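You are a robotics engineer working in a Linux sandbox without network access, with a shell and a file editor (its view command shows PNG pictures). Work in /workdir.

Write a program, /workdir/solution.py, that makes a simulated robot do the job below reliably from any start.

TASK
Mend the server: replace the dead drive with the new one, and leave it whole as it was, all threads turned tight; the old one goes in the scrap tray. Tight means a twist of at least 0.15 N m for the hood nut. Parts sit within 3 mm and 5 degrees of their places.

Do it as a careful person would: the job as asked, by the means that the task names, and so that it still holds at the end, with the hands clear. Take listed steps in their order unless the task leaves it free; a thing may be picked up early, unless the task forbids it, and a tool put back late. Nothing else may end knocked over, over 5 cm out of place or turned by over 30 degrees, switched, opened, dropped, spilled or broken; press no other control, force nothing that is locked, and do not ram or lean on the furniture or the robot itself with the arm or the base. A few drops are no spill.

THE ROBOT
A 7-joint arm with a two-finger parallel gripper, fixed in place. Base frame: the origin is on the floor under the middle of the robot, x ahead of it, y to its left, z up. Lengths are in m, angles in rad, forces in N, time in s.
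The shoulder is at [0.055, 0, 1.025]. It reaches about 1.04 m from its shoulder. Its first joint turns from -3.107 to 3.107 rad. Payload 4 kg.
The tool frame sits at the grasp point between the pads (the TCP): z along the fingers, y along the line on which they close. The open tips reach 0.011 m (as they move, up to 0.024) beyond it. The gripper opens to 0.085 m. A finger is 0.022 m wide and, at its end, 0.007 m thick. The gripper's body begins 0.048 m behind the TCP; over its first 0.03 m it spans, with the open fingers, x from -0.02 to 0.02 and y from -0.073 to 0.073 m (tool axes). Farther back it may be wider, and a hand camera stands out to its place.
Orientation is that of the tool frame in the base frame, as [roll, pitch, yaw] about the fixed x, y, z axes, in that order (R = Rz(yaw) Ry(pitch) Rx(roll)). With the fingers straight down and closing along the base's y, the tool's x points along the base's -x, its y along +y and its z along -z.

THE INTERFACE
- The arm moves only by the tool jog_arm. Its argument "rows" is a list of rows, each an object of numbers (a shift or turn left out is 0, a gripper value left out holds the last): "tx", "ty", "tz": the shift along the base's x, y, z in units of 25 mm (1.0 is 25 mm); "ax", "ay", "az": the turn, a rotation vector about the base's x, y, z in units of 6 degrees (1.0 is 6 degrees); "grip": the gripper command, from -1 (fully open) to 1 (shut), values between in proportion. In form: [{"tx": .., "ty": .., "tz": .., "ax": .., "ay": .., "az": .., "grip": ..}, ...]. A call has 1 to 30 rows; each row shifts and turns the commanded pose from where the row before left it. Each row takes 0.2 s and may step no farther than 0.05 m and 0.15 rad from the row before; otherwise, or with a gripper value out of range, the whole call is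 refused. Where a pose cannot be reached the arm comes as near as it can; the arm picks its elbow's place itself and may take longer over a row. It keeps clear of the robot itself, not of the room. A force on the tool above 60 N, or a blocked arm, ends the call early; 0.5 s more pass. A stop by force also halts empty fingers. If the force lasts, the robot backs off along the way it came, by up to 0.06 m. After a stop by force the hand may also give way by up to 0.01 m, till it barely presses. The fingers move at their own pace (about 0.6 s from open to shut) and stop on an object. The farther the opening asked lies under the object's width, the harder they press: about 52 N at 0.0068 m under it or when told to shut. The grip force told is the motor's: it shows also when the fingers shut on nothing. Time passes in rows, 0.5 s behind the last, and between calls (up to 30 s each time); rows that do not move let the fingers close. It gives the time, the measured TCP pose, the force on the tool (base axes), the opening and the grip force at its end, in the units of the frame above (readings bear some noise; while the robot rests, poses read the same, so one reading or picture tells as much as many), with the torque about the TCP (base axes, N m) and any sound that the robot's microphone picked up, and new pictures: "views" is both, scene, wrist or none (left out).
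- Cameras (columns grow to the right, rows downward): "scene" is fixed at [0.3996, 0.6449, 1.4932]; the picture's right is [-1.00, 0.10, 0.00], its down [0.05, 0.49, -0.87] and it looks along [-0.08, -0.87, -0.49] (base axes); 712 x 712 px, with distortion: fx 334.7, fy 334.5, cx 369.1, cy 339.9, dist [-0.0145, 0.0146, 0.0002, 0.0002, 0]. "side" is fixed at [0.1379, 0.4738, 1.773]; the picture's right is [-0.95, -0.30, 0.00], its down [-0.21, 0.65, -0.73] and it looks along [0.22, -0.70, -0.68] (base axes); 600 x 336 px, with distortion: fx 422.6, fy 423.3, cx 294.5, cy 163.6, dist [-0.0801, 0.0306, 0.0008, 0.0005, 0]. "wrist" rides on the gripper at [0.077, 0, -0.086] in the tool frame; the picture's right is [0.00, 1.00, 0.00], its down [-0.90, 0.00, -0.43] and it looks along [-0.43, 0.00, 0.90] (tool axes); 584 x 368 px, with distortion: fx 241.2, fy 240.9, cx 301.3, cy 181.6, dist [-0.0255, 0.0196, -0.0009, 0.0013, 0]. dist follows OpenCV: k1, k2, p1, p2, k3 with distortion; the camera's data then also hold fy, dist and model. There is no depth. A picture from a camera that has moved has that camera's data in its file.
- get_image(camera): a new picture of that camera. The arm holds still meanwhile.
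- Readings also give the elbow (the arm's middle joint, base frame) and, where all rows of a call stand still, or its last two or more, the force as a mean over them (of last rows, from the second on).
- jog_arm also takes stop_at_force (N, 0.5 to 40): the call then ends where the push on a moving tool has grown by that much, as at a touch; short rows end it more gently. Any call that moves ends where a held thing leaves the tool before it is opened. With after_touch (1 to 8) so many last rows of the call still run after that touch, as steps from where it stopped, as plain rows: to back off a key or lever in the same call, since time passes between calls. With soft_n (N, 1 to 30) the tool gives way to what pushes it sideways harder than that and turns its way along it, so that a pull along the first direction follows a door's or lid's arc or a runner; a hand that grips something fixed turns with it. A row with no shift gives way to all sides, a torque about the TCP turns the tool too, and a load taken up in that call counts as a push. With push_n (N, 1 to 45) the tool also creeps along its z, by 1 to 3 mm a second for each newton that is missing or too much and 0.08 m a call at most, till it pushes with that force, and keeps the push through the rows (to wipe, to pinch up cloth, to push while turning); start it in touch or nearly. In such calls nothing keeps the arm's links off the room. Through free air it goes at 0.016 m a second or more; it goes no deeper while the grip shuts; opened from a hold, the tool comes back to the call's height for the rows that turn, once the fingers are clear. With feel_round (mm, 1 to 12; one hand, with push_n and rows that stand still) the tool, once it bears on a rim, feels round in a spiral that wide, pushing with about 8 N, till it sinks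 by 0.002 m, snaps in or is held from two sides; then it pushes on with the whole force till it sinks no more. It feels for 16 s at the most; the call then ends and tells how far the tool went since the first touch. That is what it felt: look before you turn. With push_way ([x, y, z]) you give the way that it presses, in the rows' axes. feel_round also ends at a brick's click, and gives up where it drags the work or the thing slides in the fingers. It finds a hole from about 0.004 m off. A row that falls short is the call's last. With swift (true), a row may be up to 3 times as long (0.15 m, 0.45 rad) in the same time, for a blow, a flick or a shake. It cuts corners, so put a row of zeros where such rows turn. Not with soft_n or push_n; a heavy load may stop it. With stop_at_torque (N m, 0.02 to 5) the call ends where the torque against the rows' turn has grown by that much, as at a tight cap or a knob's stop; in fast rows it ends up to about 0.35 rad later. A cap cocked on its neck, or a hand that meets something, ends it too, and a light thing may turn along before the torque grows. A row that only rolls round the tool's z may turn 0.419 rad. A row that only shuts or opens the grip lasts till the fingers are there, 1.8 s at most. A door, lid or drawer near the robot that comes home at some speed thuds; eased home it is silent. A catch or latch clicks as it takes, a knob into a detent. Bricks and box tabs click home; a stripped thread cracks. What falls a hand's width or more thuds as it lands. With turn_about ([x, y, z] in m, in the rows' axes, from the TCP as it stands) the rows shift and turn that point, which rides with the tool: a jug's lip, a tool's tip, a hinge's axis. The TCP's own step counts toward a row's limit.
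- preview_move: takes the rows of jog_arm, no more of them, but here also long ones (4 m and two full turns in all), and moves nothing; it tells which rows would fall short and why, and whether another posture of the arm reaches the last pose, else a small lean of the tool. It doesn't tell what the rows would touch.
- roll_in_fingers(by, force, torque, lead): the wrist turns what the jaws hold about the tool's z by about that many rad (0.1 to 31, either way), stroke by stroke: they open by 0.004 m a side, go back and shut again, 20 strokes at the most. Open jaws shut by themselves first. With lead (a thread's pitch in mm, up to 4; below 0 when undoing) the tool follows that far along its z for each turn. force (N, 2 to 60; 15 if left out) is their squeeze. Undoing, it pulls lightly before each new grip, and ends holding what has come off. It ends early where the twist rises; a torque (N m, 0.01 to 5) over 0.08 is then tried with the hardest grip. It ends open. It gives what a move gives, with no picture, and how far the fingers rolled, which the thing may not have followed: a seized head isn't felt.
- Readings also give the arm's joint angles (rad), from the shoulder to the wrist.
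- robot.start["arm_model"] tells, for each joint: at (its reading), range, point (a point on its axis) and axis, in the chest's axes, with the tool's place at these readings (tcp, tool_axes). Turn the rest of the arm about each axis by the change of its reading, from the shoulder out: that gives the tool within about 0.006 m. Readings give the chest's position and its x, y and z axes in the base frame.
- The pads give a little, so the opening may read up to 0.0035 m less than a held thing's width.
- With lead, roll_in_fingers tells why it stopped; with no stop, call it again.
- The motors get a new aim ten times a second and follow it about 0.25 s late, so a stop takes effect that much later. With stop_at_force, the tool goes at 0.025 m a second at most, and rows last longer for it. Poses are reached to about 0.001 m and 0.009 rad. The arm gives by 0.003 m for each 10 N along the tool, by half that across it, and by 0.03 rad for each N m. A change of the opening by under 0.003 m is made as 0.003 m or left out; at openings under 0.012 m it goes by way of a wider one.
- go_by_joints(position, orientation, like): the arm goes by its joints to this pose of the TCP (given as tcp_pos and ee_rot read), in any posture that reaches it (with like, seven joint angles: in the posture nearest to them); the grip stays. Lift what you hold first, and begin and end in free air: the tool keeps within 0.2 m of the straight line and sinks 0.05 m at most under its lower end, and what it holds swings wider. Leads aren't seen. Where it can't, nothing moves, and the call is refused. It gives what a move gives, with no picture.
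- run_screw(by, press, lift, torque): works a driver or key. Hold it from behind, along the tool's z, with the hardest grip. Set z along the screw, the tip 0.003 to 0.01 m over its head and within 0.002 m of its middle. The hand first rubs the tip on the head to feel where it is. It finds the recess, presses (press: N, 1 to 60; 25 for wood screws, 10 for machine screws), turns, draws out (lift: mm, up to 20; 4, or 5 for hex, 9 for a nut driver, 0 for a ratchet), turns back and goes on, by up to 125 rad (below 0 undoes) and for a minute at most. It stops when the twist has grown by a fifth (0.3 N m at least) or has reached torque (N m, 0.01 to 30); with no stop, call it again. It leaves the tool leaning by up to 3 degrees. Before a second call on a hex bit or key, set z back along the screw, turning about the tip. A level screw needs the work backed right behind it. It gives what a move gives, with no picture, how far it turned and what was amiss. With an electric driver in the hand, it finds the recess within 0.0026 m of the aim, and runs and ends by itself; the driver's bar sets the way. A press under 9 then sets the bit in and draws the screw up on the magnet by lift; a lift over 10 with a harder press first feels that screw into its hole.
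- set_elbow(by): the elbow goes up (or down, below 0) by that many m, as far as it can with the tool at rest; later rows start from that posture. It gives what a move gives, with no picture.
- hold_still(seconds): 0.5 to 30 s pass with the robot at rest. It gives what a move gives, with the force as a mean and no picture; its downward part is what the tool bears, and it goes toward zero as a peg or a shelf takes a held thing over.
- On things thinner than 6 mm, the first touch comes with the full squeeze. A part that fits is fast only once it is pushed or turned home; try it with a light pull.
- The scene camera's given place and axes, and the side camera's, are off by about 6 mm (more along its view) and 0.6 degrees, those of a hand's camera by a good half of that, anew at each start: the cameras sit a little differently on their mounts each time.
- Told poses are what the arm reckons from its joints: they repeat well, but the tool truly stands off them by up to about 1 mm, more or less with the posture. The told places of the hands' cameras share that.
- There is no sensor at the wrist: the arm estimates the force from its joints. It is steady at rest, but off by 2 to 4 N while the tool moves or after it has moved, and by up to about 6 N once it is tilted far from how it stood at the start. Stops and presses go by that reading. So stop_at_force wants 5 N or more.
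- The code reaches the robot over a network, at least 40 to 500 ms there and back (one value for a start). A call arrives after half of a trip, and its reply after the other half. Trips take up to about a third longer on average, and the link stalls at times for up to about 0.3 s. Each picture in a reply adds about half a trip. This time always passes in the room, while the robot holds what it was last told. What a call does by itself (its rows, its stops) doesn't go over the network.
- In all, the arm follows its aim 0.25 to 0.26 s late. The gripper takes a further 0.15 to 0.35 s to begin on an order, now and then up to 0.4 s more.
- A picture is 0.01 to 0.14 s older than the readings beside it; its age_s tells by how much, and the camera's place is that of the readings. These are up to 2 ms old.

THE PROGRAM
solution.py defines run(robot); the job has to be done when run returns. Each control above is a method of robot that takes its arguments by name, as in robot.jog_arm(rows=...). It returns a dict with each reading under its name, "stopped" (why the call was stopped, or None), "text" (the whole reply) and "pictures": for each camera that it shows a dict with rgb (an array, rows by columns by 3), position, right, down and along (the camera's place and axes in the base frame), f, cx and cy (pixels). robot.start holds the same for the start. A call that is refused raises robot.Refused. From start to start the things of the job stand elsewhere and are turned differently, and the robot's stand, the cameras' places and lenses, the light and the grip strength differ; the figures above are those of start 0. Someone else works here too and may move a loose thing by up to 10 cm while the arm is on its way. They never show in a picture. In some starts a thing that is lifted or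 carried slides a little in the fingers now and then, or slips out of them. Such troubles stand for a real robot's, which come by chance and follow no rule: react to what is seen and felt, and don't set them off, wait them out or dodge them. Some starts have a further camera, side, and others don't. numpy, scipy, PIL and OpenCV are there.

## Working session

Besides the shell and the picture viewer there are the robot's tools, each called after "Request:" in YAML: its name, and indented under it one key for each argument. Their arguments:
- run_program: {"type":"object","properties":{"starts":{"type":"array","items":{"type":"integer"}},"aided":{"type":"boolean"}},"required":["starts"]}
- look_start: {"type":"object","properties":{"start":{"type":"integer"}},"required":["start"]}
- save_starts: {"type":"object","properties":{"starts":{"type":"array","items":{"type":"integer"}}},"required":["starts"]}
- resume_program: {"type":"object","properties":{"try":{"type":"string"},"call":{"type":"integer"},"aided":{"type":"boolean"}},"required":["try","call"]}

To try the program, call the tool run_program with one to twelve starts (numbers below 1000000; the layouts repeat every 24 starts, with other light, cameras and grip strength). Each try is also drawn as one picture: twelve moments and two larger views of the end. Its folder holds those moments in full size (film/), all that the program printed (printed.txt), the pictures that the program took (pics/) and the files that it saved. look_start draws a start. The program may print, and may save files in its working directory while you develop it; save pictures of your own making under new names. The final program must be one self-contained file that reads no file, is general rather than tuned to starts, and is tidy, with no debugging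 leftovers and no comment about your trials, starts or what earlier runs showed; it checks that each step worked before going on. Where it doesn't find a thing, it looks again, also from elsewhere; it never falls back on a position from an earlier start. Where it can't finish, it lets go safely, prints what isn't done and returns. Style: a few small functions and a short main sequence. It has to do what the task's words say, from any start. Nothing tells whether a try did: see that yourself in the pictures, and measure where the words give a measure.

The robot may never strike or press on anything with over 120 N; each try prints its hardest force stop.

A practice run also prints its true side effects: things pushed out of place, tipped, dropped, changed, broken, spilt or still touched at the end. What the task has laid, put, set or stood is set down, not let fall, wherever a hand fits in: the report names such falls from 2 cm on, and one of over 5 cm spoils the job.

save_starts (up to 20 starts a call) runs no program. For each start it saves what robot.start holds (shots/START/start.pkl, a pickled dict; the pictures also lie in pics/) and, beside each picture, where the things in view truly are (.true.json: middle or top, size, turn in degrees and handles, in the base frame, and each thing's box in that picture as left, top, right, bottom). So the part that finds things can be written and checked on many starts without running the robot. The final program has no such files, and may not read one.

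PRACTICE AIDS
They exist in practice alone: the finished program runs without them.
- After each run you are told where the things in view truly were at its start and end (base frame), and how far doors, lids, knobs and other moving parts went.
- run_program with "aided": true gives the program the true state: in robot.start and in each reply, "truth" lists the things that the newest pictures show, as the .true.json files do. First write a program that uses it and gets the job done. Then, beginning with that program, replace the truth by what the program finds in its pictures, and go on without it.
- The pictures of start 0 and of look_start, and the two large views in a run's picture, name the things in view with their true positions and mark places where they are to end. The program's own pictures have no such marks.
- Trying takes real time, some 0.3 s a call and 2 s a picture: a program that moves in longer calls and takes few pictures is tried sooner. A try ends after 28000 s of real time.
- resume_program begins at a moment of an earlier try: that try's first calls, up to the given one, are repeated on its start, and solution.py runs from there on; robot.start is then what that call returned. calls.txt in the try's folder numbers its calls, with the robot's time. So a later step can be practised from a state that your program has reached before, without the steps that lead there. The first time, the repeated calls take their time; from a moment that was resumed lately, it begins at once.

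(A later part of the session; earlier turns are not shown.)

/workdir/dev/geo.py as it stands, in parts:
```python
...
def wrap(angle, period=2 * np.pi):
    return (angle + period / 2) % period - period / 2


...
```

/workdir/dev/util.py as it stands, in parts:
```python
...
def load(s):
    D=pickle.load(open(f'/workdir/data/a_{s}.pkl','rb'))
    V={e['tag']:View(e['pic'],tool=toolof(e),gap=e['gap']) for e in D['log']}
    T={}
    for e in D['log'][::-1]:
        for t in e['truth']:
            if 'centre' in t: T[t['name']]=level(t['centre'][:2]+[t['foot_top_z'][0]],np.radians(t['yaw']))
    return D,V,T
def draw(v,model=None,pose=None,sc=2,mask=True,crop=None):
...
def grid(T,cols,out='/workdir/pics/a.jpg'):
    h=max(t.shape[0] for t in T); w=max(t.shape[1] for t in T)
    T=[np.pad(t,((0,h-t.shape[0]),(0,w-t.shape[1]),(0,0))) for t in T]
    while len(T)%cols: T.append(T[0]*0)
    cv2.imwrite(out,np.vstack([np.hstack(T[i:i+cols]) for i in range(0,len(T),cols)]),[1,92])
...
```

```bash
cd /workdir && cat dev/view.py dev/parts.py
```

```text
# ---------------------------------------------------------------- pictures


class View:
    """One picture with its camera. `mount` corrects the camera's told pose, in the camera's axes."""

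    def __init__(self, picture, mount=np.eye(4), tool=None, gap=None):
        self.rgb = picture["rgb"].astype(np.float32)
        self.told = np.eye(4)
        self.told[:3] = np.column_stack([picture[key] for key in ("right", "down", "along", "position")])
        self.mount, self.tool = mount, tool
        self.lens = np.array([[picture["f"], 0, picture["cx"]],
                              [0, picture.get("fy", picture["f"]), picture["cy"]], [0, 0, 1]])
        self.dist = np.array(picture.get("dist", np.zeros(5)), float)
        self.smooth = cv2.GaussianBlur(self.rgb, (0, 0), 0.8)
        log = np.log(self.smooth + 8)
        self.tint = np.dstack([log[..., 1] - log[..., 0], log[..., 1] - log[..., 2]])
        self.clear = np.ones(self.rgb.shape[:2], np.uint8)
        if tool is not None:
            for part in hand_parts(gap):
                cv2.fillConvexPoly(self.clear, self.outline(apply(tool, part)).round().astype(np.int32), 0)

    @property
    def camera(self):
        return self.told @ self.mount

    def project(self, points, mount=None):
        camera = self.camera if mount is None else self.told @ mount
        local = (np.asarray(points) - camera[:3, 3]) @ camera[:3, :3]
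        x, y = np.clip(local[..., :2] / np.maximum(local[..., 2:], 1e-3), -3, 3).T
        k1, k2, p1, p2 = self.dist[:4]
        square = np.minimum(x * x + y * y, 3.0)
        scale = 1 + k1 * square + k2 * square ** 2
        u = x * scale + 2 * p1 * x * y + p2 * (square + 2 * x * x)
        v = y * scale + 2 * p2 * x * y + p1 * (square + 2 * y * y)
        return np.stack([u.T, v.T], -1) * self.lens[[0, 1], [0, 1]] + self.lens[:2, 2]

    def outline(self, points):
        return cv2.convexHull(self.project(points).astype(np.float32))[:, 0]

    def on_plane(self, pixels, z):
        """Where the pixels' rays meet the level plane at height z."""
        flat = cv2.undistortPoints(np.asarray(pixels, float).reshape(-1, 1, 2), self.lens, self.dist)[:, 0]
        rays = np.column_stack([flat, np.ones(len(flat))]) @ self.camera[:3, :3].T
        eye = self.camera[:3, 3]
        return eye + rays * ((z - eye[2]) / np.minimum(rays[:, 2:], -1e-3))

    def sample(self, image, pixels, order=cv2.INTER_LINEAR):
        """The image's values at an array of pixels; zero outside the picture."""
        grid = pixels.reshape(-1, pixels.shape[-2], 2).astype(np.float32)
        values = cv2.remap(image, grid, None, order, borderMode=cv2.BORDER_CONSTANT)
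        return values.reshape(pixels.shape[:-1] + image.shape[2:])

    def sees(self, pixels):
        return self.sample(self.clear, pixels, cv2.INTER_NEAREST) > 0


def hand_parts(gap):
    """Convex pieces of the gripper, in the tool frame."""
    tip, parts = tip_reach(gap), [box(0.017, 0.04, -0.06, -0.047)]
    for side in (-1, 1):
        pad = box(0.0125, 0.006, tip - 0.04, tip + 0.001) + (0, side * (gap / 2 + 0.005), 0)
        joint = box(0.015, 0.016, tip - 0.05, tip - 0.037) + (0, side * (gap / 2 + 0.015), 0)
        knuckle = box(0.015, 0.03, -0.08, -0.06) + (0, side * (0.035 + gap / 8), 0)
        parts += [pad, np.vstack([joint, knuckle])]
    return parts


def find_edges(view, model, pose, reach):
    """For the model's points: the picture's edge within `reach` pixels, its normal, and its weight."""
    points = apply(pose, model[:, :3])
    pixels = view.project(points)
    along = view.project(points + 1e-4 * model[:, 3:] @ pose[:3, :3].T) - pixels
    normal = along[:, ::-1] * (1, -1) / (np.linalg.norm(along, axis=1, keepdims=True) + 1e-12)
    steps = np.arange(-reach - 1, reach + 1.01, 0.5)
    line = pixels[:, None] + steps[:, None] * normal[:, None]
    colours = view.sample(view.smooth, line, cv2.INTER_CUBIC)
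    slope = np.linalg.norm(colours[:, 2:] - colours[:, :-2], axis=2)
    before, here, after = slope[:, :-2], slope[:, 1:-1], slope[:, 2:]
    peaks = (here >= before) & (here > after) & (here > 4)
    merit = peaks * np.sqrt(here) * np.exp(-(steps[2:-2] / reach) ** 2)
    at = np.arange(len(model)), merit.argmax(axis=1)
    offset = steps[2:-2][at[1]] + 0.25 * (before - after)[at] / np.minimum((before - 2 * here + after)[at], -1e-6)
    visible = view.sees(line[:, [0, len(steps) // 2, -1]]).all(axis=1)
    weight = visible * peaks[at] * np.minimum(here[at] / 15, 1)
    return pixels + (offset * peaks[at])[:, None] * normal, normal, weight, visible


def fit_edges(views, model, pose, spread, reaches=(8, 5, 3, 2, 2), mount_spread=None):
    """Lay the model's edges on those in the pictures.

    `spread` tells how far the pose may give, as three shifts and three turns in its own axes. With
    `mount_spread` the camera's mount is fitted too. Gives the pose and the share of edges that agree.
    """
    start, mount = pose, views[0].mount
    scale = np.concatenate([spread, np.zeros(6) if mount_spread is None else mount_spread])
    free, values = np.flatnonzero(scale), np.zeros(12)

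    def poses(values):
        change = values * scale
        return start @ frame(change[:3], change[3:6]), mount @ frame(change[6:9], change[9:])

    def misses(values):
        pose, mount = poses(values)
        points = apply(pose, model[:, :3])
        return np.concatenate([((view.project(points, mount) - target) * normal).sum(axis=1)
                               for view, (target, normal, _, _) in zip(views, found)])

    for reach in reaches:
        found = [find_edges(view, model, pose, reach) for view in views]
        strength = np.concatenate([each[2] for each in found])
        miss = misses(values)
        slopes = np.column_stack([(misses(values + 0.01 * np.eye(12)[i]) - miss) / 0.01 for i in free])
        step = np.zeros(len(free))
        for width in (1.0, 0.6, 0.4, 0.3, 0.25, 0.25):
            weight = strength / (1 + ((miss + slopes @ step) / (width * reach)) ** 2) ** 2
            step = -np.linalg.solve(slopes.T @ (weight[:, None] * slopes) + np.eye(len(free)),
                                    slopes.T @ (weight * miss) + values[free])
        values[free] += step
        pose, fitted = poses(values)
        for view in views:
            view.mount = fitted
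    visible = np.concatenate([each[3] for each in found])
    agreeing = (np.abs(misses(values)) < 1.0) & (strength > 0)
    ways = np.tile(np.abs(model[:, 3:]).argmax(axis=1), len(views))
    shares = [agreeing[ways == way].sum() / max(visible[ways == way].sum(), 0.3 * (ways == way).sum())
              for way in set(ways)]
    return pose, min(shares)


def blobs(mask, least=12):
    """The pixels of each patch of a mask, largest first."""
    labels, _ = ndimage.label(mask)
    patches = [np.argwhere(labels[part] == i + 1)[:, ::-1] + (part[1].start, part[0].start)
               for i, part in enumerate(ndimage.find_objects(labels))]
    return sorted((patch for patch in patches if len(patch) >= least), key=len, reverse=True)


def closed(mask, size):
    return cv2.morphologyEx(mask.astype(np.uint8), cv2.MORPH_CLOSE, np.ones((size, size), np.uint8)) > 0


def dark_patches(view, z, width):
    """Patches darker than their surroundings, up to `width` wide at height z."""
    size = int(width * view.lens[0, 0] / (view.camera[2, 3] - z)) | 1
    grey = view.smooth.mean(axis=2)
    around = cv2.morphologyEx(grey, cv2.MORPH_CLOSE, cv2.getStructuringElement(cv2.MORPH_ELLIPSE, (size, size)))
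    return [patch for share in (0.55, 0.75) for patch in blobs((grey < share * around) & (view.clear > 0))]


def footprint(view, patch, z):
    """The pose, length and width of the rectangle round a patch that lies at height z."""
    middle, (a, b), degrees = cv2.minAreaRect(view.on_plane(patch, z)[:, :2].astype(np.float32))
    return level((*middle, z), np.radians(degrees + 90 * (b > a))), max(a, b), min(a, b)


def match_outline(view, patch, corners, rest):
    """Shift and turn a convex body, from its pose `rest` at the origin, till it covers a patch best."""
    seen = cv2.convexHull(patch.astype(np.float32))
    middle = apply(rest, corners).mean(axis=0)
    place = view.on_plane([seen.mean(axis=(0, 1))], middle[2])[0]

    def posed(values):
        return level((*(place[:2] + values[:2] / 10), 0), values[2]) @ shifted(rest, -middle[0], -middle[1])

    def mismatch(values):
        drawn = view.outline(apply(posed(values), corners))
        common = cv2.intersectConvexConvex(drawn, seen)[0]
        return -common / (cv2.contourArea(drawn) + cv2.contourArea(seen) - common)

    starts = [np.array([0, 0, yaw]) for yaw in np.arange(6) * np.pi / 3]
    best = min((minimize(mismatch, start, method="Nelder-Mead",
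                         options={"initial_simplex": np.vstack([start, start + np.diag([0.1, 0.1, 0.4])]),
                                  "xatol": 0.003, "fatol": 0.003}) for start in starts), key=lambda fit: fit.fun)
    return posed(best.x), -best.fun


# ---------------------------------------------------------------- the parts
# Each part's frame lies in the middle of its foot. The server's x runs along the row of bays.

CASE_HEIGHT, HOOD_HEIGHT, HANDLE_HEIGHT, STUD_TOP = 0.083, 0.049, 0.018, 0.142
HOOD_TOP = CASE_HEIGHT + HOOD_HEIGHT
STUDS = (-0.064, 0.064)
BAYS, BAY_FLOOR = (-0.036, -0.012, 0.012, 0.036), 0.012
NUT_WIDTH, NUT_HEIGHT, NUT_PITCH = 0.022, 0.013, 0.8
DRIVE_THICKNESS, DRIVE_WIDTH, DRIVE_BODY, DRIVE_HEIGHT = 0.015, 0.072, 0.1, 0.115
HOLDER_FLOOR, TRAY_FLOOR, TRAY_HEIGHT = 0.004, 0.004, 0.034

HOOD_SHAPE = box(0.08, 0.05, 0, HOOD_HEIGHT)
SERVER_SHAPE = box(0.08, 0.05, 0, HOOD_TOP + HANDLE_HEIGHT)
DRIVE_SHAPE = np.vstack([box(0.0075, 0.036, 0, DRIVE_BODY), box(0.006, 0.018, DRIVE_BODY, DRIVE_HEIGHT)])
TRAY_SHAPE = box(0.085, 0.075, 0, TRAY_HEIGHT)
NUT_SHAPE = box(0.011, 0.011, 0, NUT_HEIGHT)

HOOD_EDGES = rectangle(0.08, 0.05, HOOD_HEIGHT)
SERVER_EDGES = rectangle(0.08, 0.05, HOOD_TOP)
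TAB_EDGES = rectangle(0.0042, 0.0155, DRIVE_HEIGHT, step=0.0012)
DRIVE_EDGES = np.vstack([TAB_EDGES] + [edge((-0.0075, y, DRIVE_BODY), (0.0075, y, DRIVE_BODY), 0.0012)
                                       for y in (-0.036, 0.036)])
NUT_EDGES = circle(0.0108, NUT_HEIGHT)
TRAY_EDGES = rectangle(0.085, 0.075, TRAY_HEIGHT)


def is_orange(view):
    return (view.tint[..., 0] < -0.3) & (view.tint[..., 1] > 0.4)


def is_red(view):
    return (view.tint[..., 0] < -0.4) & (view.tint[..., 1] < 0.25) & (view.smooth[..., 0] > 50)


def is_blue(view):
    return (view.tint[..., 1] < -0.3) & (view.smooth[..., 2] > 50)


def is_green(view, bench_tint):
    tint = view.tint - bench_tint
    return (tint[..., 0] > 0.03) & (tint[..., 1] > 0.12)


def spot_hoods(view, z, z_spread=0.0):
    """Poses of the hood, its foot near height z, found by its dark handle and proved by its outline."""
    found = []
    for patch in dark_patches(view, z + HOOD_HEIGHT, 0.04):
        handle, length, width = footprint(view, patch, z + HOOD_HEIGHT + 0.7 * HANDLE_HEIGHT)
        if 0.03 < length < 0.065 and 0.008 < width < 0.032:
            guess = level((*handle[:2, 3], z), yaw_of(handle))
            pose, share = fit_edges([view], HOOD_EDGES, guess, (0.01, 0.01, z_spread, 0, 0, 0.2))
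            if share > 0.6 and apart(pose, guess) < 0.012:
                found.append((share, pose))
    return [pose for _, pose in sorted(found, key=lambda each: -each[0])]
```

```bash
cd /workdir && cat dev/util.py dev/t3.py dev/lib0.py dev/e8.py dev/m.py
```

```text
import pickle,sys
exec(open('/workdir/dev/geo.py').read()); exec(open('/workdir/dev/view.py').read())
def toolof(e):
    T=np.eye(4); T[:3,:3]=Rotation.from_euler('xyz',e['ee_rot']).as_matrix(); T[:3,3]=e['tcp_pos']; return T
def load(s):
    D=pickle.load(open(f'/workdir/data/a_{s}.pkl','rb'))
    V={e['tag']:View(e['pic'],tool=toolof(e),gap=e['gap']) for e in D['log']}
    T={}
    for e in D['log'][::-1]:
        for t in e['truth']:
            if 'centre' in t: T[t['name']]=level(t['centre'][:2]+[t['foot_top_z'][0]],np.radians(t['yaw']))
    return D,V,T
def draw(v,model=None,pose=None,sc=2,mask=True,crop=None):
    im=cv2.resize(v.rgb[:,:,::-1].astype(np.uint8),None,fx=sc,fy=sc,interpolation=cv2.INTER_CUBIC)
    if mask:
        c,_=cv2.findContours(cv2.resize(1-v.clear,None,fx=sc,fy=sc,interpolation=cv2.INTER_NEAREST),0,1); cv2.drawContours(im,c,-1,(0,255,255),1)
    if model is not None:
        P=v.project(apply(pose,model[:,:3]))
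        for p in (P+0.5)*sc-0.5: cv2.circle(im,tuple(np.round(p*16).astype(int)),14,(255,0,255),-1,cv2.LINE_AA,4)
    if crop: im=im[crop[1]*sc:crop[3]*sc,crop[0]*sc:crop[2]*sc]
    return im
def grid(T,cols,out='/workdir/pics/a.jpg'):
    h=max(t.shape[0] for t in T); w=max(t.shape[1] for t in T)
    T=[np.pad(t,((0,h-t.shape[0]),(0,w-t.shape[1]),(0,0))) for t in T]
    while len(T)%cols: T.append(T[0]*0)
    cv2.imwrite(out,np.vstack([np.hstack(T[i:i+cols]) for i in range(0,len(T),cols)]),[1,92])
np.set_printoptions(suppress=True,linewidth=170)
import json,glob
def camtool():
    e=pickle.load(open('/workdir/data/a_4.pkl','rb'))['log']
    M=[np.linalg.inv(toolof(x))@View(x['pic']).told for x in e]
    return np.mean(M,0)
CT=camtool()
def fromfile(f,gap=0.085,mount=np.eye(4)):
    j=json.load(open(f.replace('.png','.json'))); j['rgb']=cv2.imread(f)[:,:,::-1]
    v=View(j); return View(j,mount,v.told@np.linalg.inv(CT),gap)
def rect(v,pose,xs,ys,res=0.00025,axes=(0,1),w=0.0):
    X,Y=np.meshgrid(np.arange(xs[0],xs[1],res),np.arange(ys[1],ys[0],-res))
    P=np.full(X.shape+(3,),w); P[...,axes[0]]=X; P[...,axes[1]]=Y
    im=v.sample(v.rgb,v.project(apply(pose,P)),cv2.INTER_CUBIC)
    im=np.clip(255*(np.clip(im,0,255)/255)**0.7,0,255)[:,:,::-1].astype(np.uint8).copy()
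    for x in np.arange(np.ceil(xs[0]*100),xs[1]*100):
        u=int(round((x/100-xs[0])/res)); im[::4,min(u,im.shape[1]-1)]=(0,255,255); cv2.putText(im,str(int(x*10)),(u+1,10),0,0.35,(0,255,255))
    for y in np.arange(np.ceil(ys[0]*100),ys[1]*100):
        u=int(round((ys[1]-y/100)/res)); im[min(u,im.shape[0]-1),::4]=(0,255,255); cv2.putText(im,str(int(y*10)),(0,u-1),0,0.35,(0,255,255))
    return im
exec(open('/workdir/dev/parts.py').read())
exec(open('/workdir/dev/util.py').read())
import time
err=lambda P,Q,per=np.pi:(np.round((P[:3,3]-Q[:3,3])*1000,1).tolist(),round(float(np.degrees(wrap(yaw_of(P)-yaw_of(Q),per))),1))
for s in (1,4,6,8,11,13,14,17,19,21):
    D,V,T=load(s)
    v=V['over_tray'] 
    t0=time.time()
    out=[s]
    for z in (0.823+0.025,0.823-0.02):
        hs=spot_hoods(v,z,0.03)
        out+=[len(hs),err(hs[0],T['server hood']) if hs else None]
    out.append(round(time.time()-t0,2))
    vs=[V[f'c{i}'] for i in range(6)]+[V['nut'],V['d0']]
    P,q=fit_edges(vs[:7],HOOD_EDGES,T['server hood'],[0.01,0.01,0,0,0,0.05],reaches=(16,12,8,5,3,2,2,2),mount_spread=[0.004]*3+[0.008]*3)
    for x in V.values(): x.mount=vs[0].mount
    print(*out,'cal',round(q,2),err(P,T['server hood']))
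    v=V['over_server' if s!=14 else 'd0']
    ring=apply(T['server case'],circle(0.25,0,count=200)[:,:3]); px=v.project(ring); bt=np.median(v.sample(v.tint,px)[v.sees(px)],0)
    t0=time.time()
    g=blobs(closed(is_green(v,bt),5),30)
    sh=DRIVE_SHAPE.copy(); sh[:,2]=np.maximum(sh[:,2],0.02)
    Pd,qd=match_outline(v,g[0],sh,frame((0,0,0.744)))
    o=blobs(is_orange(v),200)
    Pt,qt=match_outline(v,o[0],TRAY_SHAPE,frame((0,0,0.74))) if o else (P,0)
    P0,q0=fit_edges([V['d0']],DRIVE_EDGES,Pd,[0.005,0.005,0,0,0,0.2],reaches=(5,3,2,2))
    P1,q1=fit_edges([V['d1']],DRIVE_EDGES,P0,[0.005,0.005,0,0,0,0.1],reaches=(5,3,2,2))
    print('    tint',np.round(bt,2),[len(x) for x in g],'drive',round(qd,2),err(Pd,T['new drive']),round(q0,2),err(P0,T['new drive']),round(q1,2),err(P1,T['new drive']),'tray',round(qt,2),err(Pt,T['scrap tray']) if 'scrap tray' in T else '',round(time.time()-t0,2))
import numpy as np, cv2, json, pickle
from scipy.spatial.transform import Rotation as Rot

class Arm:
    def __init__(s, robot):
        s.r=robot; s.last=robot.start; s.n=0
    @property
    def p(s): return np.array(s.last['tcp_pos'],float)
    @property
    def R(s): return Rot.from_euler('xyz',s.last['ee_rot']).as_matrix()
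    def call(s,name,verbose=True,**k):
        r=getattr(s.r,name)(**k)
        s.n+=1
        if 'tcp_pos' in r: s.last=r
        if verbose:
            kk={a:b for a,b in k.items() if a!='rows'}
            lines=[l for l in r['text'].split('\n') if not l.startswith(('chest','elbow','joint','mean force','stops so'))]
            txt=' '.join(lines)
            for x,y in (('tcp_pos: ','p'),('ee_rot: ','r'),('ft_force: ','F'),('wrist_torque: ','M'),('finger_gap: ','gap '),('grip_force: ','gf '),(', ',','),("; the commanded pose now lies on the row's line,as far along as the tool got",''),('the force on the tool changed by as much as was asked','force')): txt=txt.replace(x,y)
            print(s.n,name[:4],*[f'{a}={b}' for a,b in kk.items()],txt)
        return r
    def rows(s,p,R=None,step=0.04,astep=0.13,grip=None):
        d=np.array(p)-s.p
        w=np.zeros(3) if R is None else Rot.from_matrix(R@s.R.T).as_rotvec()
        n=int(max(1,np.ceil(np.linalg.norm(d)/step),np.ceil(np.linalg.norm(w)/astep)))
        return [row(d/n,w/n,grip)]*n
    def go(s,p,R=None,step=0.04,astep=0.13,grip=None,**k):
        rows=s.rows(p,R,step,astep,grip)
        for i in range(0,len(rows),30):
            r=s.call('jog_arm',rows=rows[i:i+30],**k)
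            if r['stopped']: break
        return r
    def grip(s,w,**k):
        return s.call('jog_arm',rows=[{'grip':g(w)}],**k)
    def pic(s,cam='wrist'):
        return s.call('get_image',verbose=False,camera=cam)
def g(w): return float(np.clip(1-2*w/0.085,-1,1))
def row(d=(0,0,0),w=(0,0,0),grip=None):
    r=dict(zip(('tx','ty','tz'),map(float,np.array(d)/0.025)))
    r.update(zip(('ax','ay','az'),map(float,np.degrees(w)/6)))
    if grip is not None: r['grip']=g(grip)
    return r
def Rz(a): return Rot.from_euler('z',a).as_matrix()
def down(yaw,lean=0.0):
    """camera on the local +y side; lean>0 points fingers to local +y"""
    R=np.array([[0,1,0],[1,0,0],[0,0,-1.]]).T
    return Rz(yaw)@Rot.from_euler('x',lean).as_matrix()@R
def thing(r,name):
    return [t for t in r['truth'] if t['name']==name]

def show(r,*names):
    for t in r['truth']:
        if not names or any(n in t['name'] for n in names): print('   T',*t.values())
def run(robot):
    a=Arm(robot); log=[]
    def snap(tag):
        r=a.pic(); log.append(dict(tag=tag,pic=r['pictures']['wrist'],tcp_pos=a.last['tcp_pos'],ee_rot=a.last['ee_rot'],gap=a.last['finger_gap'],truth=r['truth'],q=a.last['joint angles']))
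        print(tag,a.last['joint angles'],a.last['stopped'])
    q=dict(verbose=False)
    c=thing(robot.start,'server case')[0]
    C=np.array(c['centre'][:2]+[0]); yaw=np.radians(c['yaw'])
    L=lambda x,y,z: C+Rz(yaw)@np.array([x,y,z])
    T=[t for t in thing(robot.start,'scrap tray') if 'top' in t][0]['top']
    def over(P,tag):
        az=np.arctan2(P[1],P[0]-0.055); rad=min(0.55,np.hypot(P[1],P[0]-0.055)-0.1)
        a.go([0.055+rad*np.cos(az),rad*np.sin(az),1.17],down(az-np.pi/2,0.35),**q); snap(tag)
    over(T,'over_tray'); over(C,'over_server')
    a.go(L(0,0,1.02),down(yaw),**q); snap('c0')
    a.go(L(0,0,1.0),down(yaw-np.pi/2),**q); snap('c1')
    a.go(L(0.01,0,0.93),down(yaw-np.pi/2),**q); snap('c2')
    a.go(L(0,-0.02,0.93),down(yaw),**q); snap('c3')
    a.go(L(-0.01,0,0.93),down(yaw+np.pi/2),**q); snap('c4')
    a.go(L(0,0,1.0),down(yaw+np.pi/2),**q); snap('c5')
    a.go(L(0,-0.01,0.93),down(yaw),**q)
    a.go(L(0.064,0,0.92),down(yaw),grip=0.036,**q); snap('nut')
    a.go(L(0.064,0,0.88),down(yaw),step=0.002,stop_at_force=6); snap('touch')
    a.go(a.p+[0,0,0.09],**q)
    c=thing(log[1],'new drive')[0]
    C=np.array(c['centre'][:2]+[0]); yaw=np.radians(c['yaw'])
    a.go(L(0,0,0.98),down(yaw+np.pi/2),grip=0.085,**q); snap('d0')
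    a.go(L(0,0,0.90),down(yaw+np.pi/2),**q); snap('d1')
    a.go(L(0,0,0.837),down(yaw+np.pi/2),step=0.005,stop_at_force=8); snap('d2')
    a.grip(0)
    a.go(L(0,0,0.98),down(yaw+np.pi/2),step=0.01,**q); snap('d3')
    a.go(L(0,0,0.85),down(yaw+np.pi/2),step=0.01,stop_at_force=8,**q)
    a.go(L(0,0,0.83),down(yaw+np.pi/2),step=0.002,stop_at_force=8)
    a.grip(0.085,**q)
    a.go(L(0,0,0.98),down(yaw+np.pi/2),**q)
    pickle.dump(dict(start=robot.start,log=log),open('log.pkl','wb'))
import sys,cv2,numpy as np,glob
# usage: m.py out cols scale files...
out,cols,sc=sys.argv[1],int(sys.argv[2]),float(sys.argv[3])
T=[]
for f in sys.argv[4:]:
    crop=None
    if '@' in f: f,c=f.split('@'); crop=list(map(int,c.split(',')))
    im=cv2.imread(f)
    if crop: im=im[crop[1]:crop[3],crop[0]:crop[2]]
    im=cv2.resize(im,None,fx=sc,fy=sc,interpolation=cv2.INTER_CUBIC if sc>=1 else cv2.INTER_AREA)
    cv2.putText(im,'/'.join(f.split('/')[-3::2])[:-4],(4,14),0,0.45,(0,255,255),1)
    T.append(im)
h=max(t.shape[0] for t in T); w=max(t.shape[1] for t in T)
T=[np.pad(t,((0,h-t.shape[0]),(0,w-t.shape[1]),(0,0))) for t in T]
while len(T)%cols: T.append(T[0]*0)
cv2.imwrite(out,np.vstack([np.hstack(T[i:i+cols]) for i in range(0,len(T),cols)]),[1,92] if out.endswith('jpg') else [])
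```

View /workdir/start0/pics/000_scene.png

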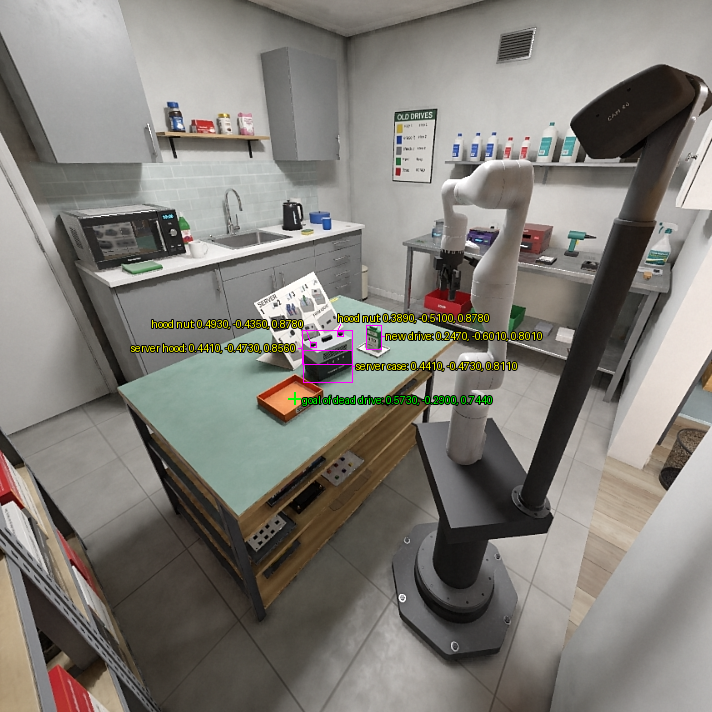

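```bash
cd /workdir && cat > dev/t4.py <<'E'
exec(open('/workdir/dev/util.py').read())
T=[]
for s in (1,4,6,8,11,13,14,17,19,21):
    D,V,Tr=load(s)
    for tag in ('over_server',):
        im=draw(V[tag],sc=1,mask=False); cv2.putText(im,f'{s} {tag}',(4,14),0,0.5,(0,255,255)); T.append(im)
grid(T,3)
E
python3 dev/t4.py; python3 -c "
import json
j=json.load(open('/workdir/shots/0/pics/000_scene.true.json'))
for t in (j if isinstance(j,list) else j.get('things',j)): print(t)
"; cat runs/010_start1/calls.txt 2>/dev/null | head -5; ls runs
```

```text
{'name': 'server case', 'centre': [0.441, -0.473, 0.811], 'size': [0.16, 0.1, 0.142], 'yaw': -144.0, 'tilt': 0, 'foot_top_z': [0.74, 0.882], 'box': [303, 350, 352, 382]}
{'name': 'server hood', 'centre': [0.441, -0.473, 0.856], 'size': [0.16, 0.1, 0.067], 'yaw': -144.0, 'tilt': 0, 'foot_top_z': [0.823, 0.89], 'box': [302, 330, 352, 364]}
{'name': 'new drive', 'centre': [0.247, -0.601, 0.801], 'size': [0.015, 0.072, 0.115], 'yaw': -135.0, 'tilt': 0, 'foot_top_z': [0.744, 0.859], 'box': [366, 325, 381, 349]}
{'name': 'hood nut', 'centre': [0.493, -0.435, 0.878], 'size': [0.022, 0.022, 0.013], 'yaw': -144.0, 'tilt': 0, 'foot_top_z': [0.872, 0.885], 'box': [310, 342, 316, 347]}
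{'name': 'hood nut', 'centre': [0.389, -0.51, 0.878], 'size': [0.022, 0.022, 0.013], 'yaw': -144.0, 'tilt': 0, 'foot_top_z': [0.872, 0.885], 'box': [337, 331, 343, 336]}
{'name': 'scrap tray', 'top': [0.573, -0.29, 0.744], 'size': [0.162, 0.142], 'yaw': -135.0}
1 4.3 s jog_arm
2 4.4 s get_image
3 6.9 s jog_arm
4 7.0 s get_image
5 10.2 s jog_arm
003_start0
004_start0
005_start0
006_start0
007_start0
008_start0
009_start0
010_start1
010_start11
010_start13
010_start14
010_start17
010_start19
010_start21
010_start4
010_start6
010_start8
```

View /workdir/pics/a.jpg

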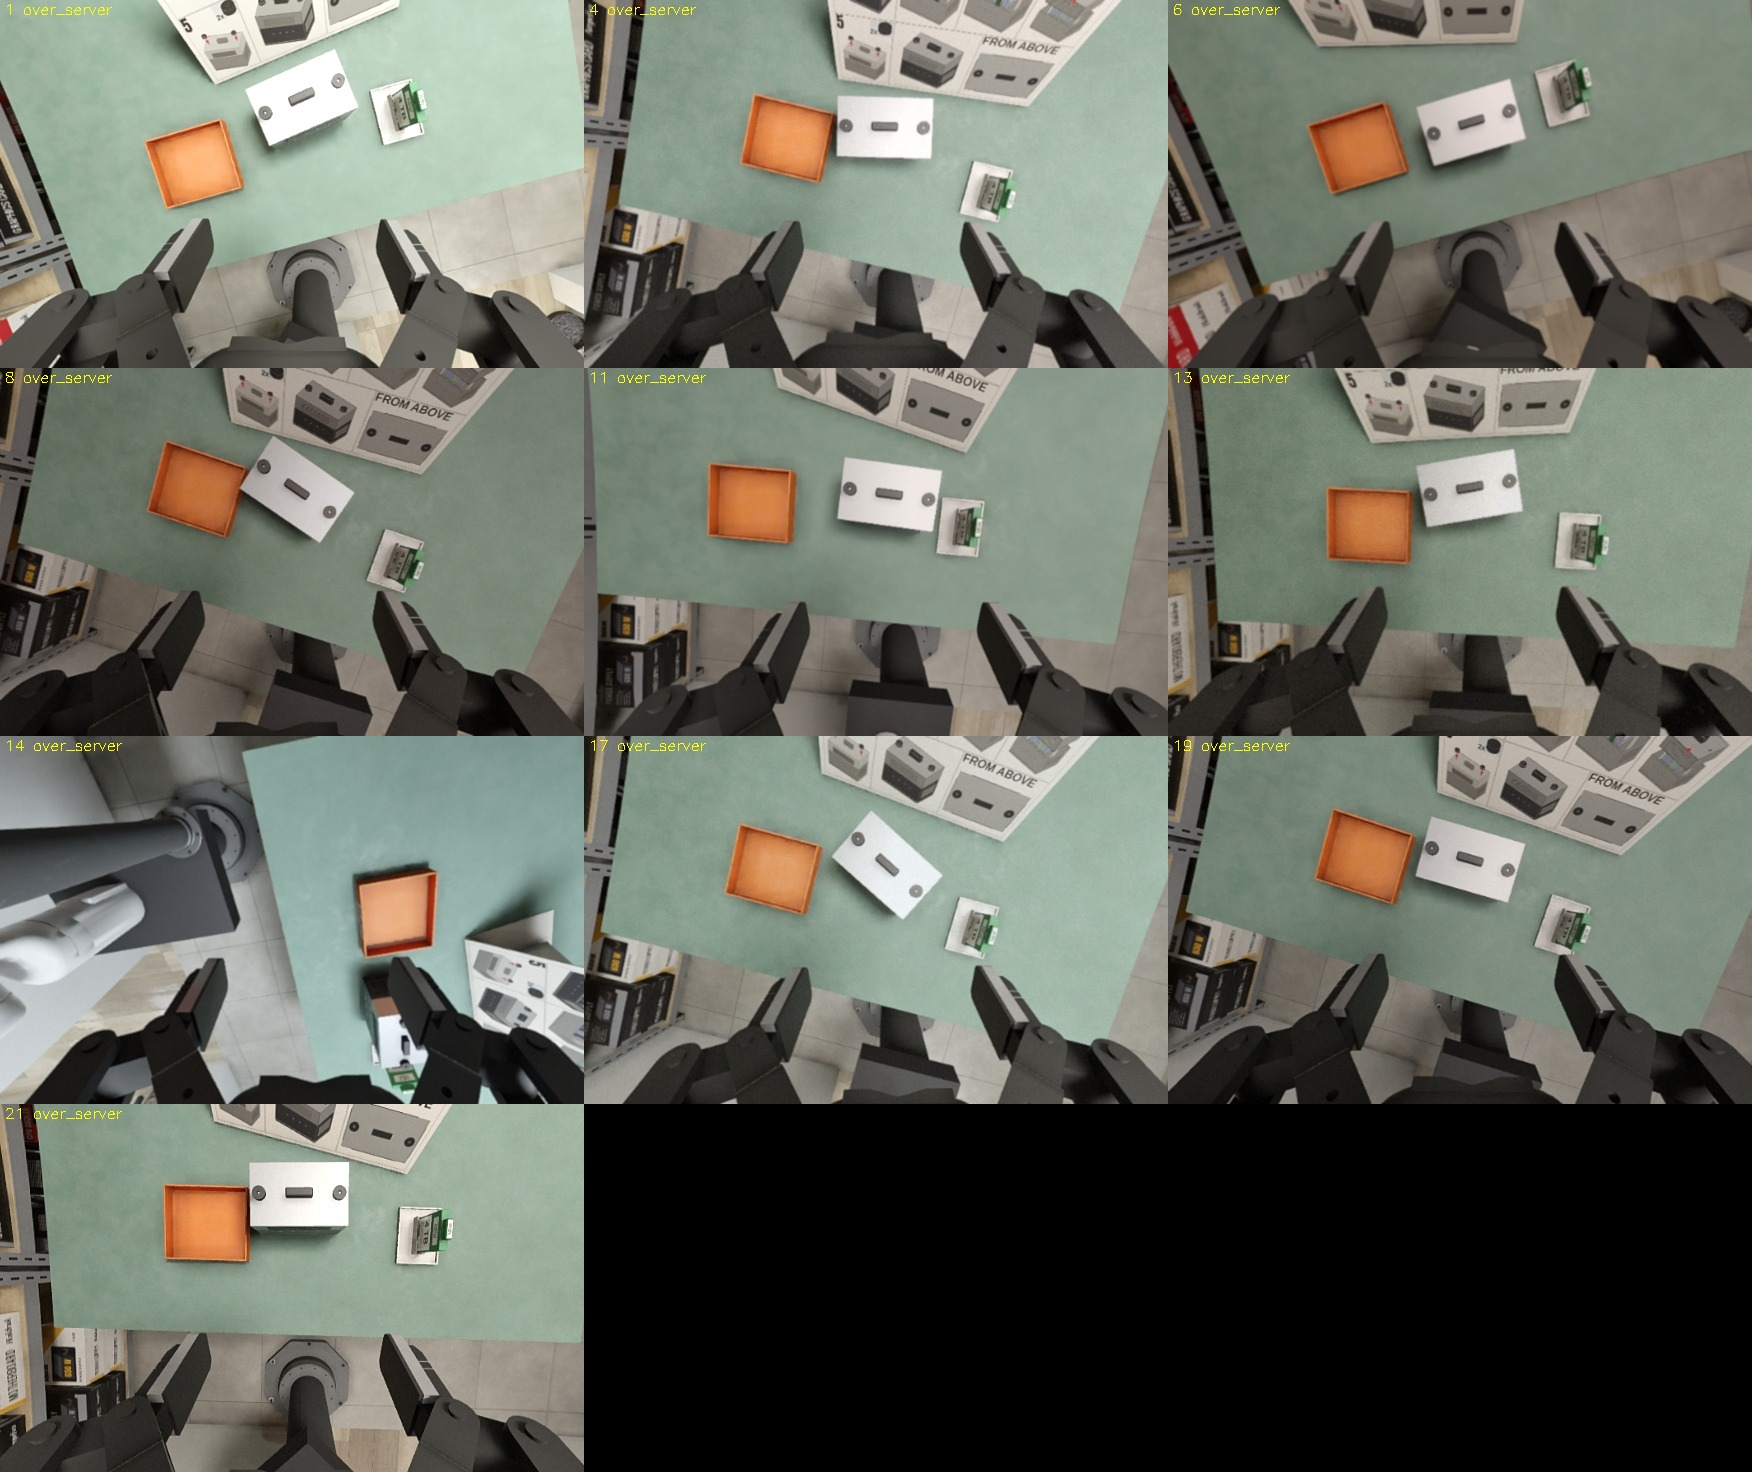

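```bash
cd /workdir && ls data/r009 | grep png | tr '\n' ' '; python3 dev/m.py pics/a.jpg 3 1 data/r009/{132,136,142,144,146,149,152,155,157,160,163,166}_wrist.png
```

```text
121_wrist.png 122_wrist.png 123_wrist.png 124_wrist.png 125_wrist.png 126_wrist.png 127_wrist.png 128_wrist.png 132_wrist.png 136_wrist.png 142_wrist.png 144_wrist.png 146_wrist.png 149_wrist.png 152_wrist.png 155_wrist.png 157_wrist.png 160_wrist.png 163_wrist.png 166_wrist.png 169_wrist.png 172_wrist.png 174_wrist.png 
```

View /workdir/pics/a.jpg

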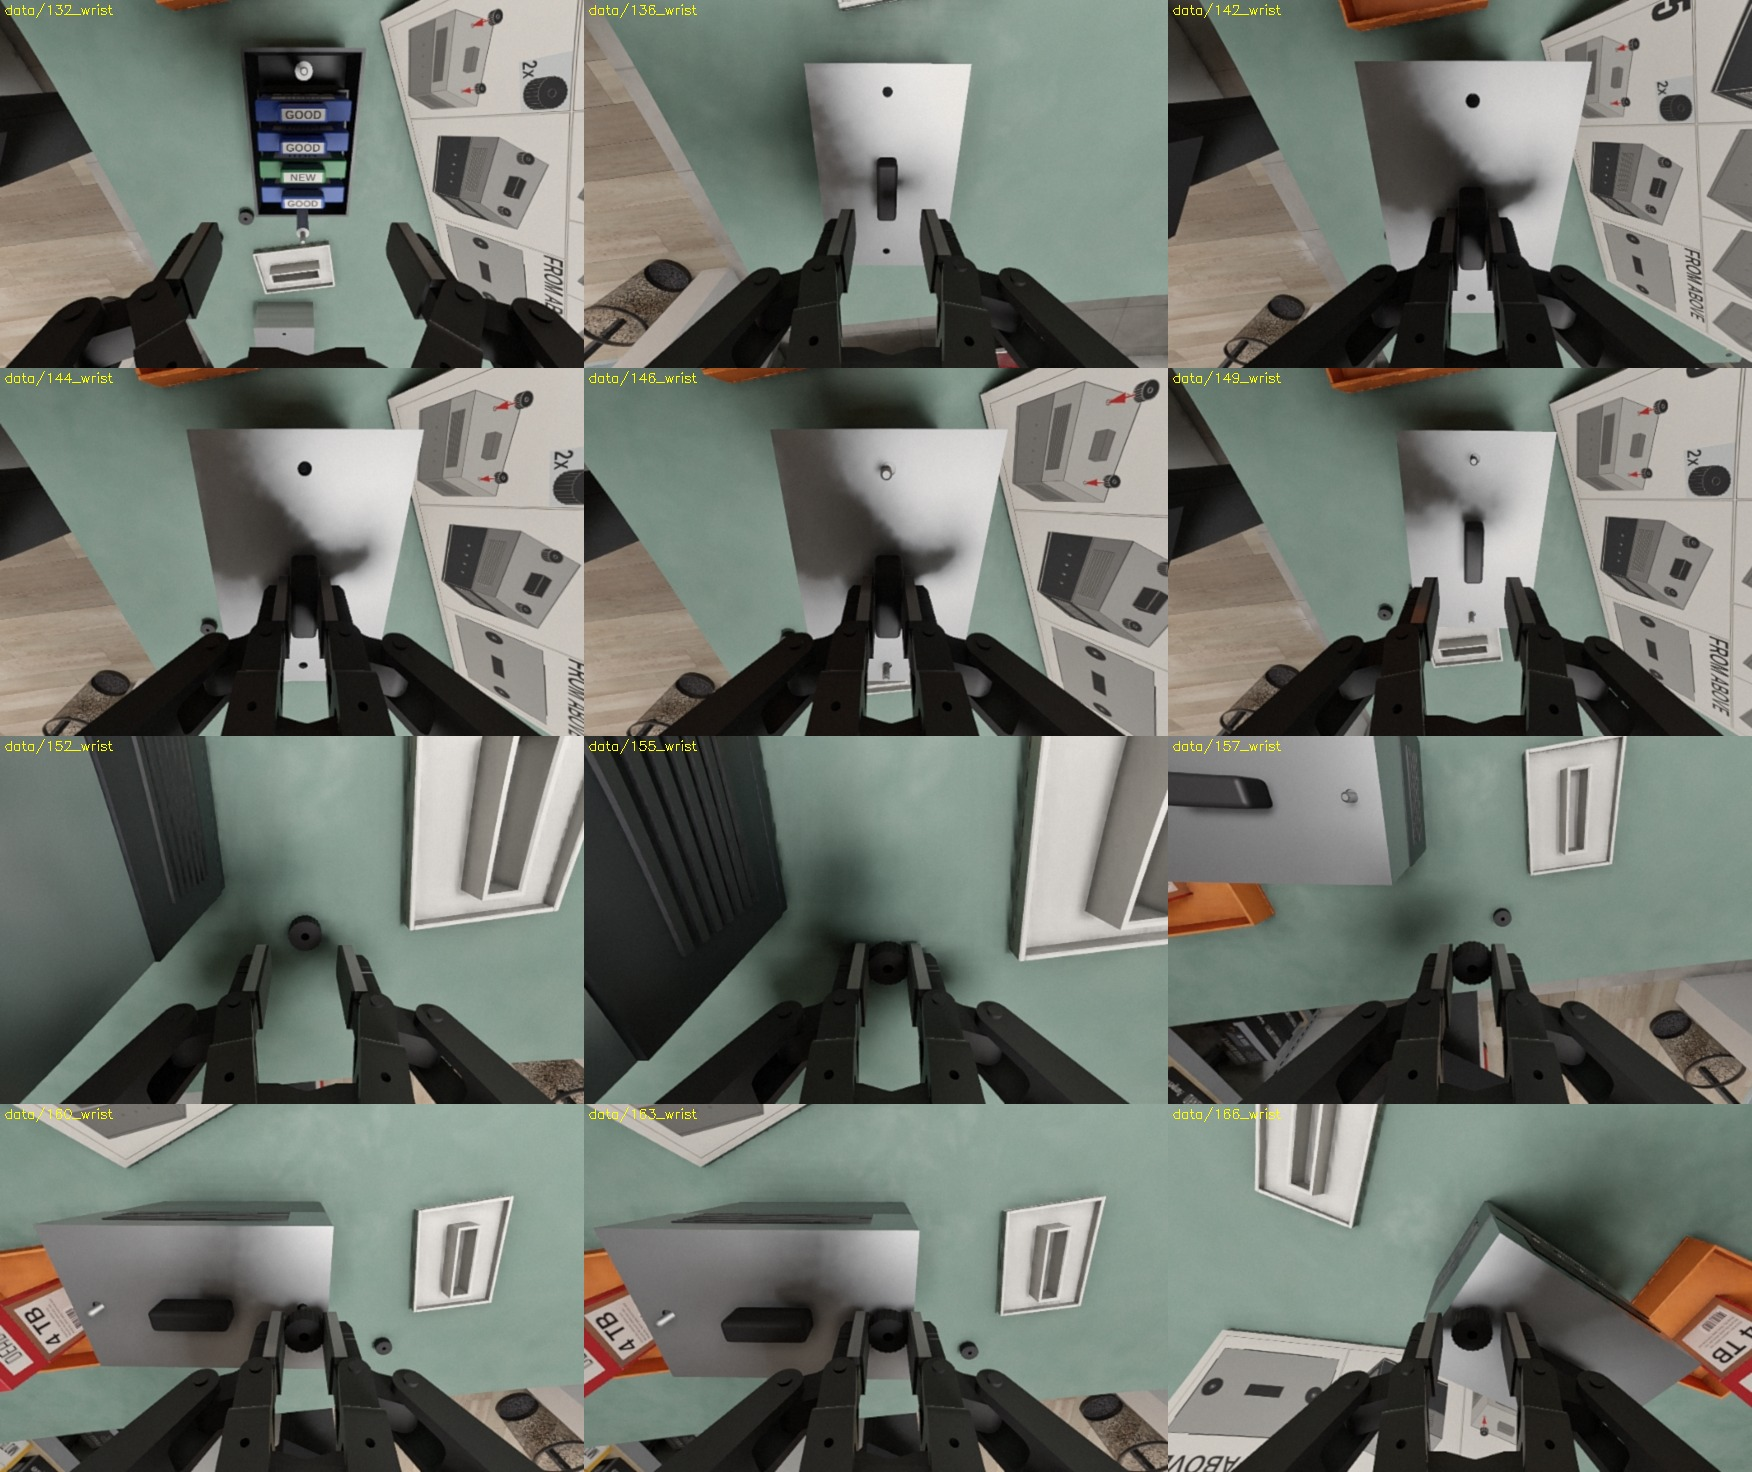

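```bash
cd /workdir && cat > dev/t5.py <<'E'
exec(open('/workdir/dev/util.py').read())
for s in range(24):
    S=pickle.load(open(f'shots/{s}/start.pkl','rb'))
    T={}
    for f in sorted(glob.glob(f'shots/{s}/pics/*.true.json')):
        for t in json.load(open(f)):
            T.setdefault(t['name'],t)
    sh=np.array(S['chest position'])+np.array(S['arm_model']['joints'][1]['point']) if 'joints' in S['arm_model'] else None
    if s==0: print(S['arm_model'], S.keys(), sorted(T))
    sh=np.array([0.055,0])
    c=T.get('server case') or T.get('server hood')
    C=np.array(c['centre'][:2])-sh; yaw=np.radians(c['yaw']); b=np.arctan2(C[1],C[0])
    ux=np.array([np.cos(yaw),np.sin(yaw)])
    r=lambda p:round(float(np.linalg.norm(p)),3)
    d=T.get('new drive'); t=T.get('scrap tray')
    D=np.array(d['centre'][:2])-sh if d else None
    print(s,'bear',round(np.degrees(b)),'r',r(C),'nuts',r(C-0.064*ux),r(C+0.064*ux),'relyaw',round(np.degrees(wrap(yaw+np.pi/2-b))),
      'drive',(r(D),round(np.degrees(wrap(np.radians(d['yaw'])+np.pi/2-np.arctan2(D[1],D[0])))),r(D-C)) if d else None,'tray',(r(np.array(t['top'][:2])-sh),r(np.array(t['top'][:2])-sh-C)) if t else None,'tcp',np.round(S['tcp_pos'],2),'q',np.round(S['joint angles'],1)[[0,6]],list(S['pictures']))
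E
python3 dev/t5.py
```

```text
Traceback (most recent call last):
  File "/workdir/dev/t5.py", line 7, in <module>
    T.setdefault(t['name'],t)
                 ~^^^^^^^^
TypeError: string indices must be integers, not 'str'
```

```bash
cd /workdir && sed -i "s/for t in json.load(open(f)):/for t in json.load(open(f))['things']:/" dev/t5.py && python3 dev/t5.py
```

```text
{'at': [-1.6633, 0.1583, 0.00663, 1.55003, -0.00035, 1.43466, -1.47236], 'range': [[-3.05433, 3.05433], [-2.19911, 2.19911], [-3.05433, 3.05433], [0.03491, 2.53073], [-3.05433, 3.05433], [-2.04204, 2.04204], [-3.05433, 3.05433]], 'point': [[0.06, 0.0, -0.1284], [0.0546, 0.0005, 0.0], [0.0452, -0.0319, 0.2078], [0.0485, -0.0656, 0.4155], [0.0344, -0.2716, 0.3869], [0.0242, -0.3761, 0.3724], [0.0243, -0.3758, 0.205]], 'axis': [[0.0, 0.0, 1.0], [0.9957, -0.0923, 0.0], [0.0145, 0.1569, -0.9875], [0.9951, -0.0988, -0.001], [0.098, 0.9857, 0.137], [0.9951, -0.0989, -0.0006], [0.0005, -0.0015, 1.0]], 'slides': [False, False, False, False, False, False, False], 'tcp': [0.0243, -0.3756, 0.0629], 'tool_axes': [[-1.0, 0.0007, 0.0005], [0.0007, 1.0, 0.0015], [-0.0005, 0.0015, -1.0]]} dict_keys(['stopped', 'text', 't', 'tcp_pos', 'ee_rot', 'ft_force', 'wrist_torque', 'finger_gap', 'grip_force', 'joint angles', 'elbow', 'chest position', 'chest axes', 'pictures', 'arm_model']) ['hood nut', 'new drive', 'scrap tray', 'server case', 'server hood']
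0 bear -51 r 0.611 nuts 0.617 0.61 relyaw -3 drive (0.631, 27, 0.232) tray (0.594, 0.226) tcp [ 0.02 -0.38  1.09] q [-1.7 -1.5] ['scene', 'wrist', 'side']
1 bear -61 r 0.692 nuts 0.669 0.721 relyaw 24 drive (0.724, 32, 0.205) tray (0.624, 0.256) tcp [ 0.45 -0.07  1.08] q [ 0.4 -2.8] ['scene', 'wrist', 'side']
2 bear -50 r 0.631 nuts 0.63 0.639 relyaw 4 drive (0.631, 27, 0.242) tray (0.594, 0.226) tcp [ 0.22 -0.4   1.08] q [-0.9 -1.8] ['scene', 'wrist', 'side']
3 bear -52 r 0.687 nuts 0.669 0.711 relyaw 19 drive (0.656, 21, 0.168) tray (0.656, 0.303) tcp [ 0.11 -0.36  1.12] q [-1.4 -1.7] ['scene', 'wrist', 'side']
4 bear -77 r 0.635 nuts 0.639 0.637 relyaw -1 drive (0.56, 11, 0.259) tray (0.658, 0.208) tcp [ 0.37 -0.27  1.09] q [-0.6 -2.4] ['scene', 'wrist', 'side']
5 bear -60 r 0.691 nuts 0.666 0.721 relyaw 26 drive (0.724, 32, 0.223) tray (0.624, 0.24) tcp [ 0.2  -0.37  1.09] q [-1.2 -1.9] ['scene', 'wrist', 'side']
6 bear -61 r 0.565 nuts 0.551 0.586 relyaw 16 drive (0.673, 33, 0.211) tray (0.577, 0.242) tcp [ 0.35 -0.34  1.06] q [-0.8 -2.3] ['scene', 'wrist', 'side']
7 bear -60 r 0.699 nuts 0.673 0.729 relyaw 26 drive (0.724, 32, 0.22) tray (0.624, 0.246) tcp [ 0.37 -0.27  1.14] q [-0.4 -2.3] ['scene', 'wrist', 'side']
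8 bear -71 r 0.594 nuts 0.632 0.56 relyaw -35 drive (0.503, 6, 0.254) tray (0.645, 0.211) tcp [ 0.43 -0.27  1.06] q [-0.3 -2.4] ['scene', 'wrist', 'side']
9 bear -68 r 0.58 nuts 0.607 0.559 relyaw -22 drive (0.45, 1, 0.239) tray (0.64, 0.24) tcp [ 0.37 -0.27  1.11] q [-0.4 -2.3] ['scene', 'wrist', 'side']
10 bear -81 r 0.588 nuts 0.608 0.574 relyaw -15 drive (0.508, 8, 0.176) tray (0.64, 0.299) tcp [ 0.23 -0.3   1.13] q [-1.  -2.1] ['scene', 'wrist', 'side']
11 bear -84 r 0.595 nuts 0.607 0.59 relyaw -8 drive (0.563, 11, 0.164) tray (0.659, 0.292) tcp [ 0.22 -0.4   1.06] q [-1.2 -1.9] ['scene', 'wrist', 'side']
12 bear -58 r 0.697 nuts 0.665 0.733 relyaw 32 drive (0.724, 32, 0.242) tray (0.624, 0.225) tcp [ 0.36 -0.28  1.04] q [-0.7 -2.3] ['scene', 'wrist', 'side']
13 bear -87 r 0.633 nuts 0.626 0.646 relyaw 9 drive (0.587, 20, 0.254) tray (0.611, 0.222) tcp [-0.19 -0.32  1.11] q [-2.  -0.8] ['scene', 'wrist', 'side']
14 bear 56 r 0.648 nuts 0.614 0.686 relyaw 34 drive (0.801, 46, 0.211) tray (0.578, 0.242) tcp [-0.01  0.38  1.12] q [1.7 1.4] ['scene', 'wrist', 'side']
15 bear -59 r 0.674 nuts 0.666 0.688 relyaw 10 drive (0.683, 35, 0.247) tray (0.575, 0.236) tcp [ 0.01 -0.38  1.14] q [-1.5 -1.4] ['scene', 'wrist', 'side']
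16 bear -56 r 0.671 nuts 0.655 0.692 relyaw 17 drive (0.692, 28, 0.204) tray (0.634, 0.254) tcp [ 0.23 -0.4   1.09] q [-0.9 -1.9] ['scene', 'wrist', 'side']
17 bear -74 r 0.59 nuts 0.635 0.549 relyaw -43 drive (0.503, 6, 0.225) tray (0.645, 0.243) tcp [ 0.41 -0.26  1.08] q [-0.4 -2.4] ['scene', 'wrist', 'side']
18 bear -76 r 0.591 nuts 0.628 0.56 relyaw -32 drive (0.503, 6, 0.214) tray (0.645, 0.257) tcp [ 0.22 -0.43  1.06] q [-1.  -1.8] ['scene', 'wrist', 'side']
19 bear -72 r 0.586 nuts 0.606 0.572 relyaw -16 drive (0.503, 6, 0.24) tray (0.645, 0.222) tcp [ 0.44 -0.31  1.04] q [-0.5 -2.3] ['scene', 'wrist', 'side']
20 bear -77 r 0.569 nuts 0.574 0.571 relyaw -1 drive (0.503, 6, 0.194) tray (0.645, 0.268) tcp [-0.02 -0.38  1.09] q [-1.8 -1.3] ['scene', 'wrist', 'side']
21 bear -43 r 0.707 nuts 0.709 0.71 relyaw 0 drive (0.702, 20, 0.262) tray (0.704, 0.196) tcp [ 0.44 -0.15  1.05] q [ 0.2 -2.5] ['scene', 'wrist', 'side']
22 bear -48 r 0.665 nuts 0.676 0.66 relyaw -7 drive (0.656, 22, 0.202) tray (0.655, 0.258) tcp [ 0.41 -0.13  1.14] q [ 0.3 -2.7] ['scene', 'wrist', 'side']
23 bear -53 r 0.696 nuts 0.692 0.705 relyaw 6 drive (0.656, 21, 0.164) tray (0.656, 0.314) tcp [ 0.18 -0.42  1.06] q [-1.3 -1.8] ['scene', 'wrist', 'side']
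```

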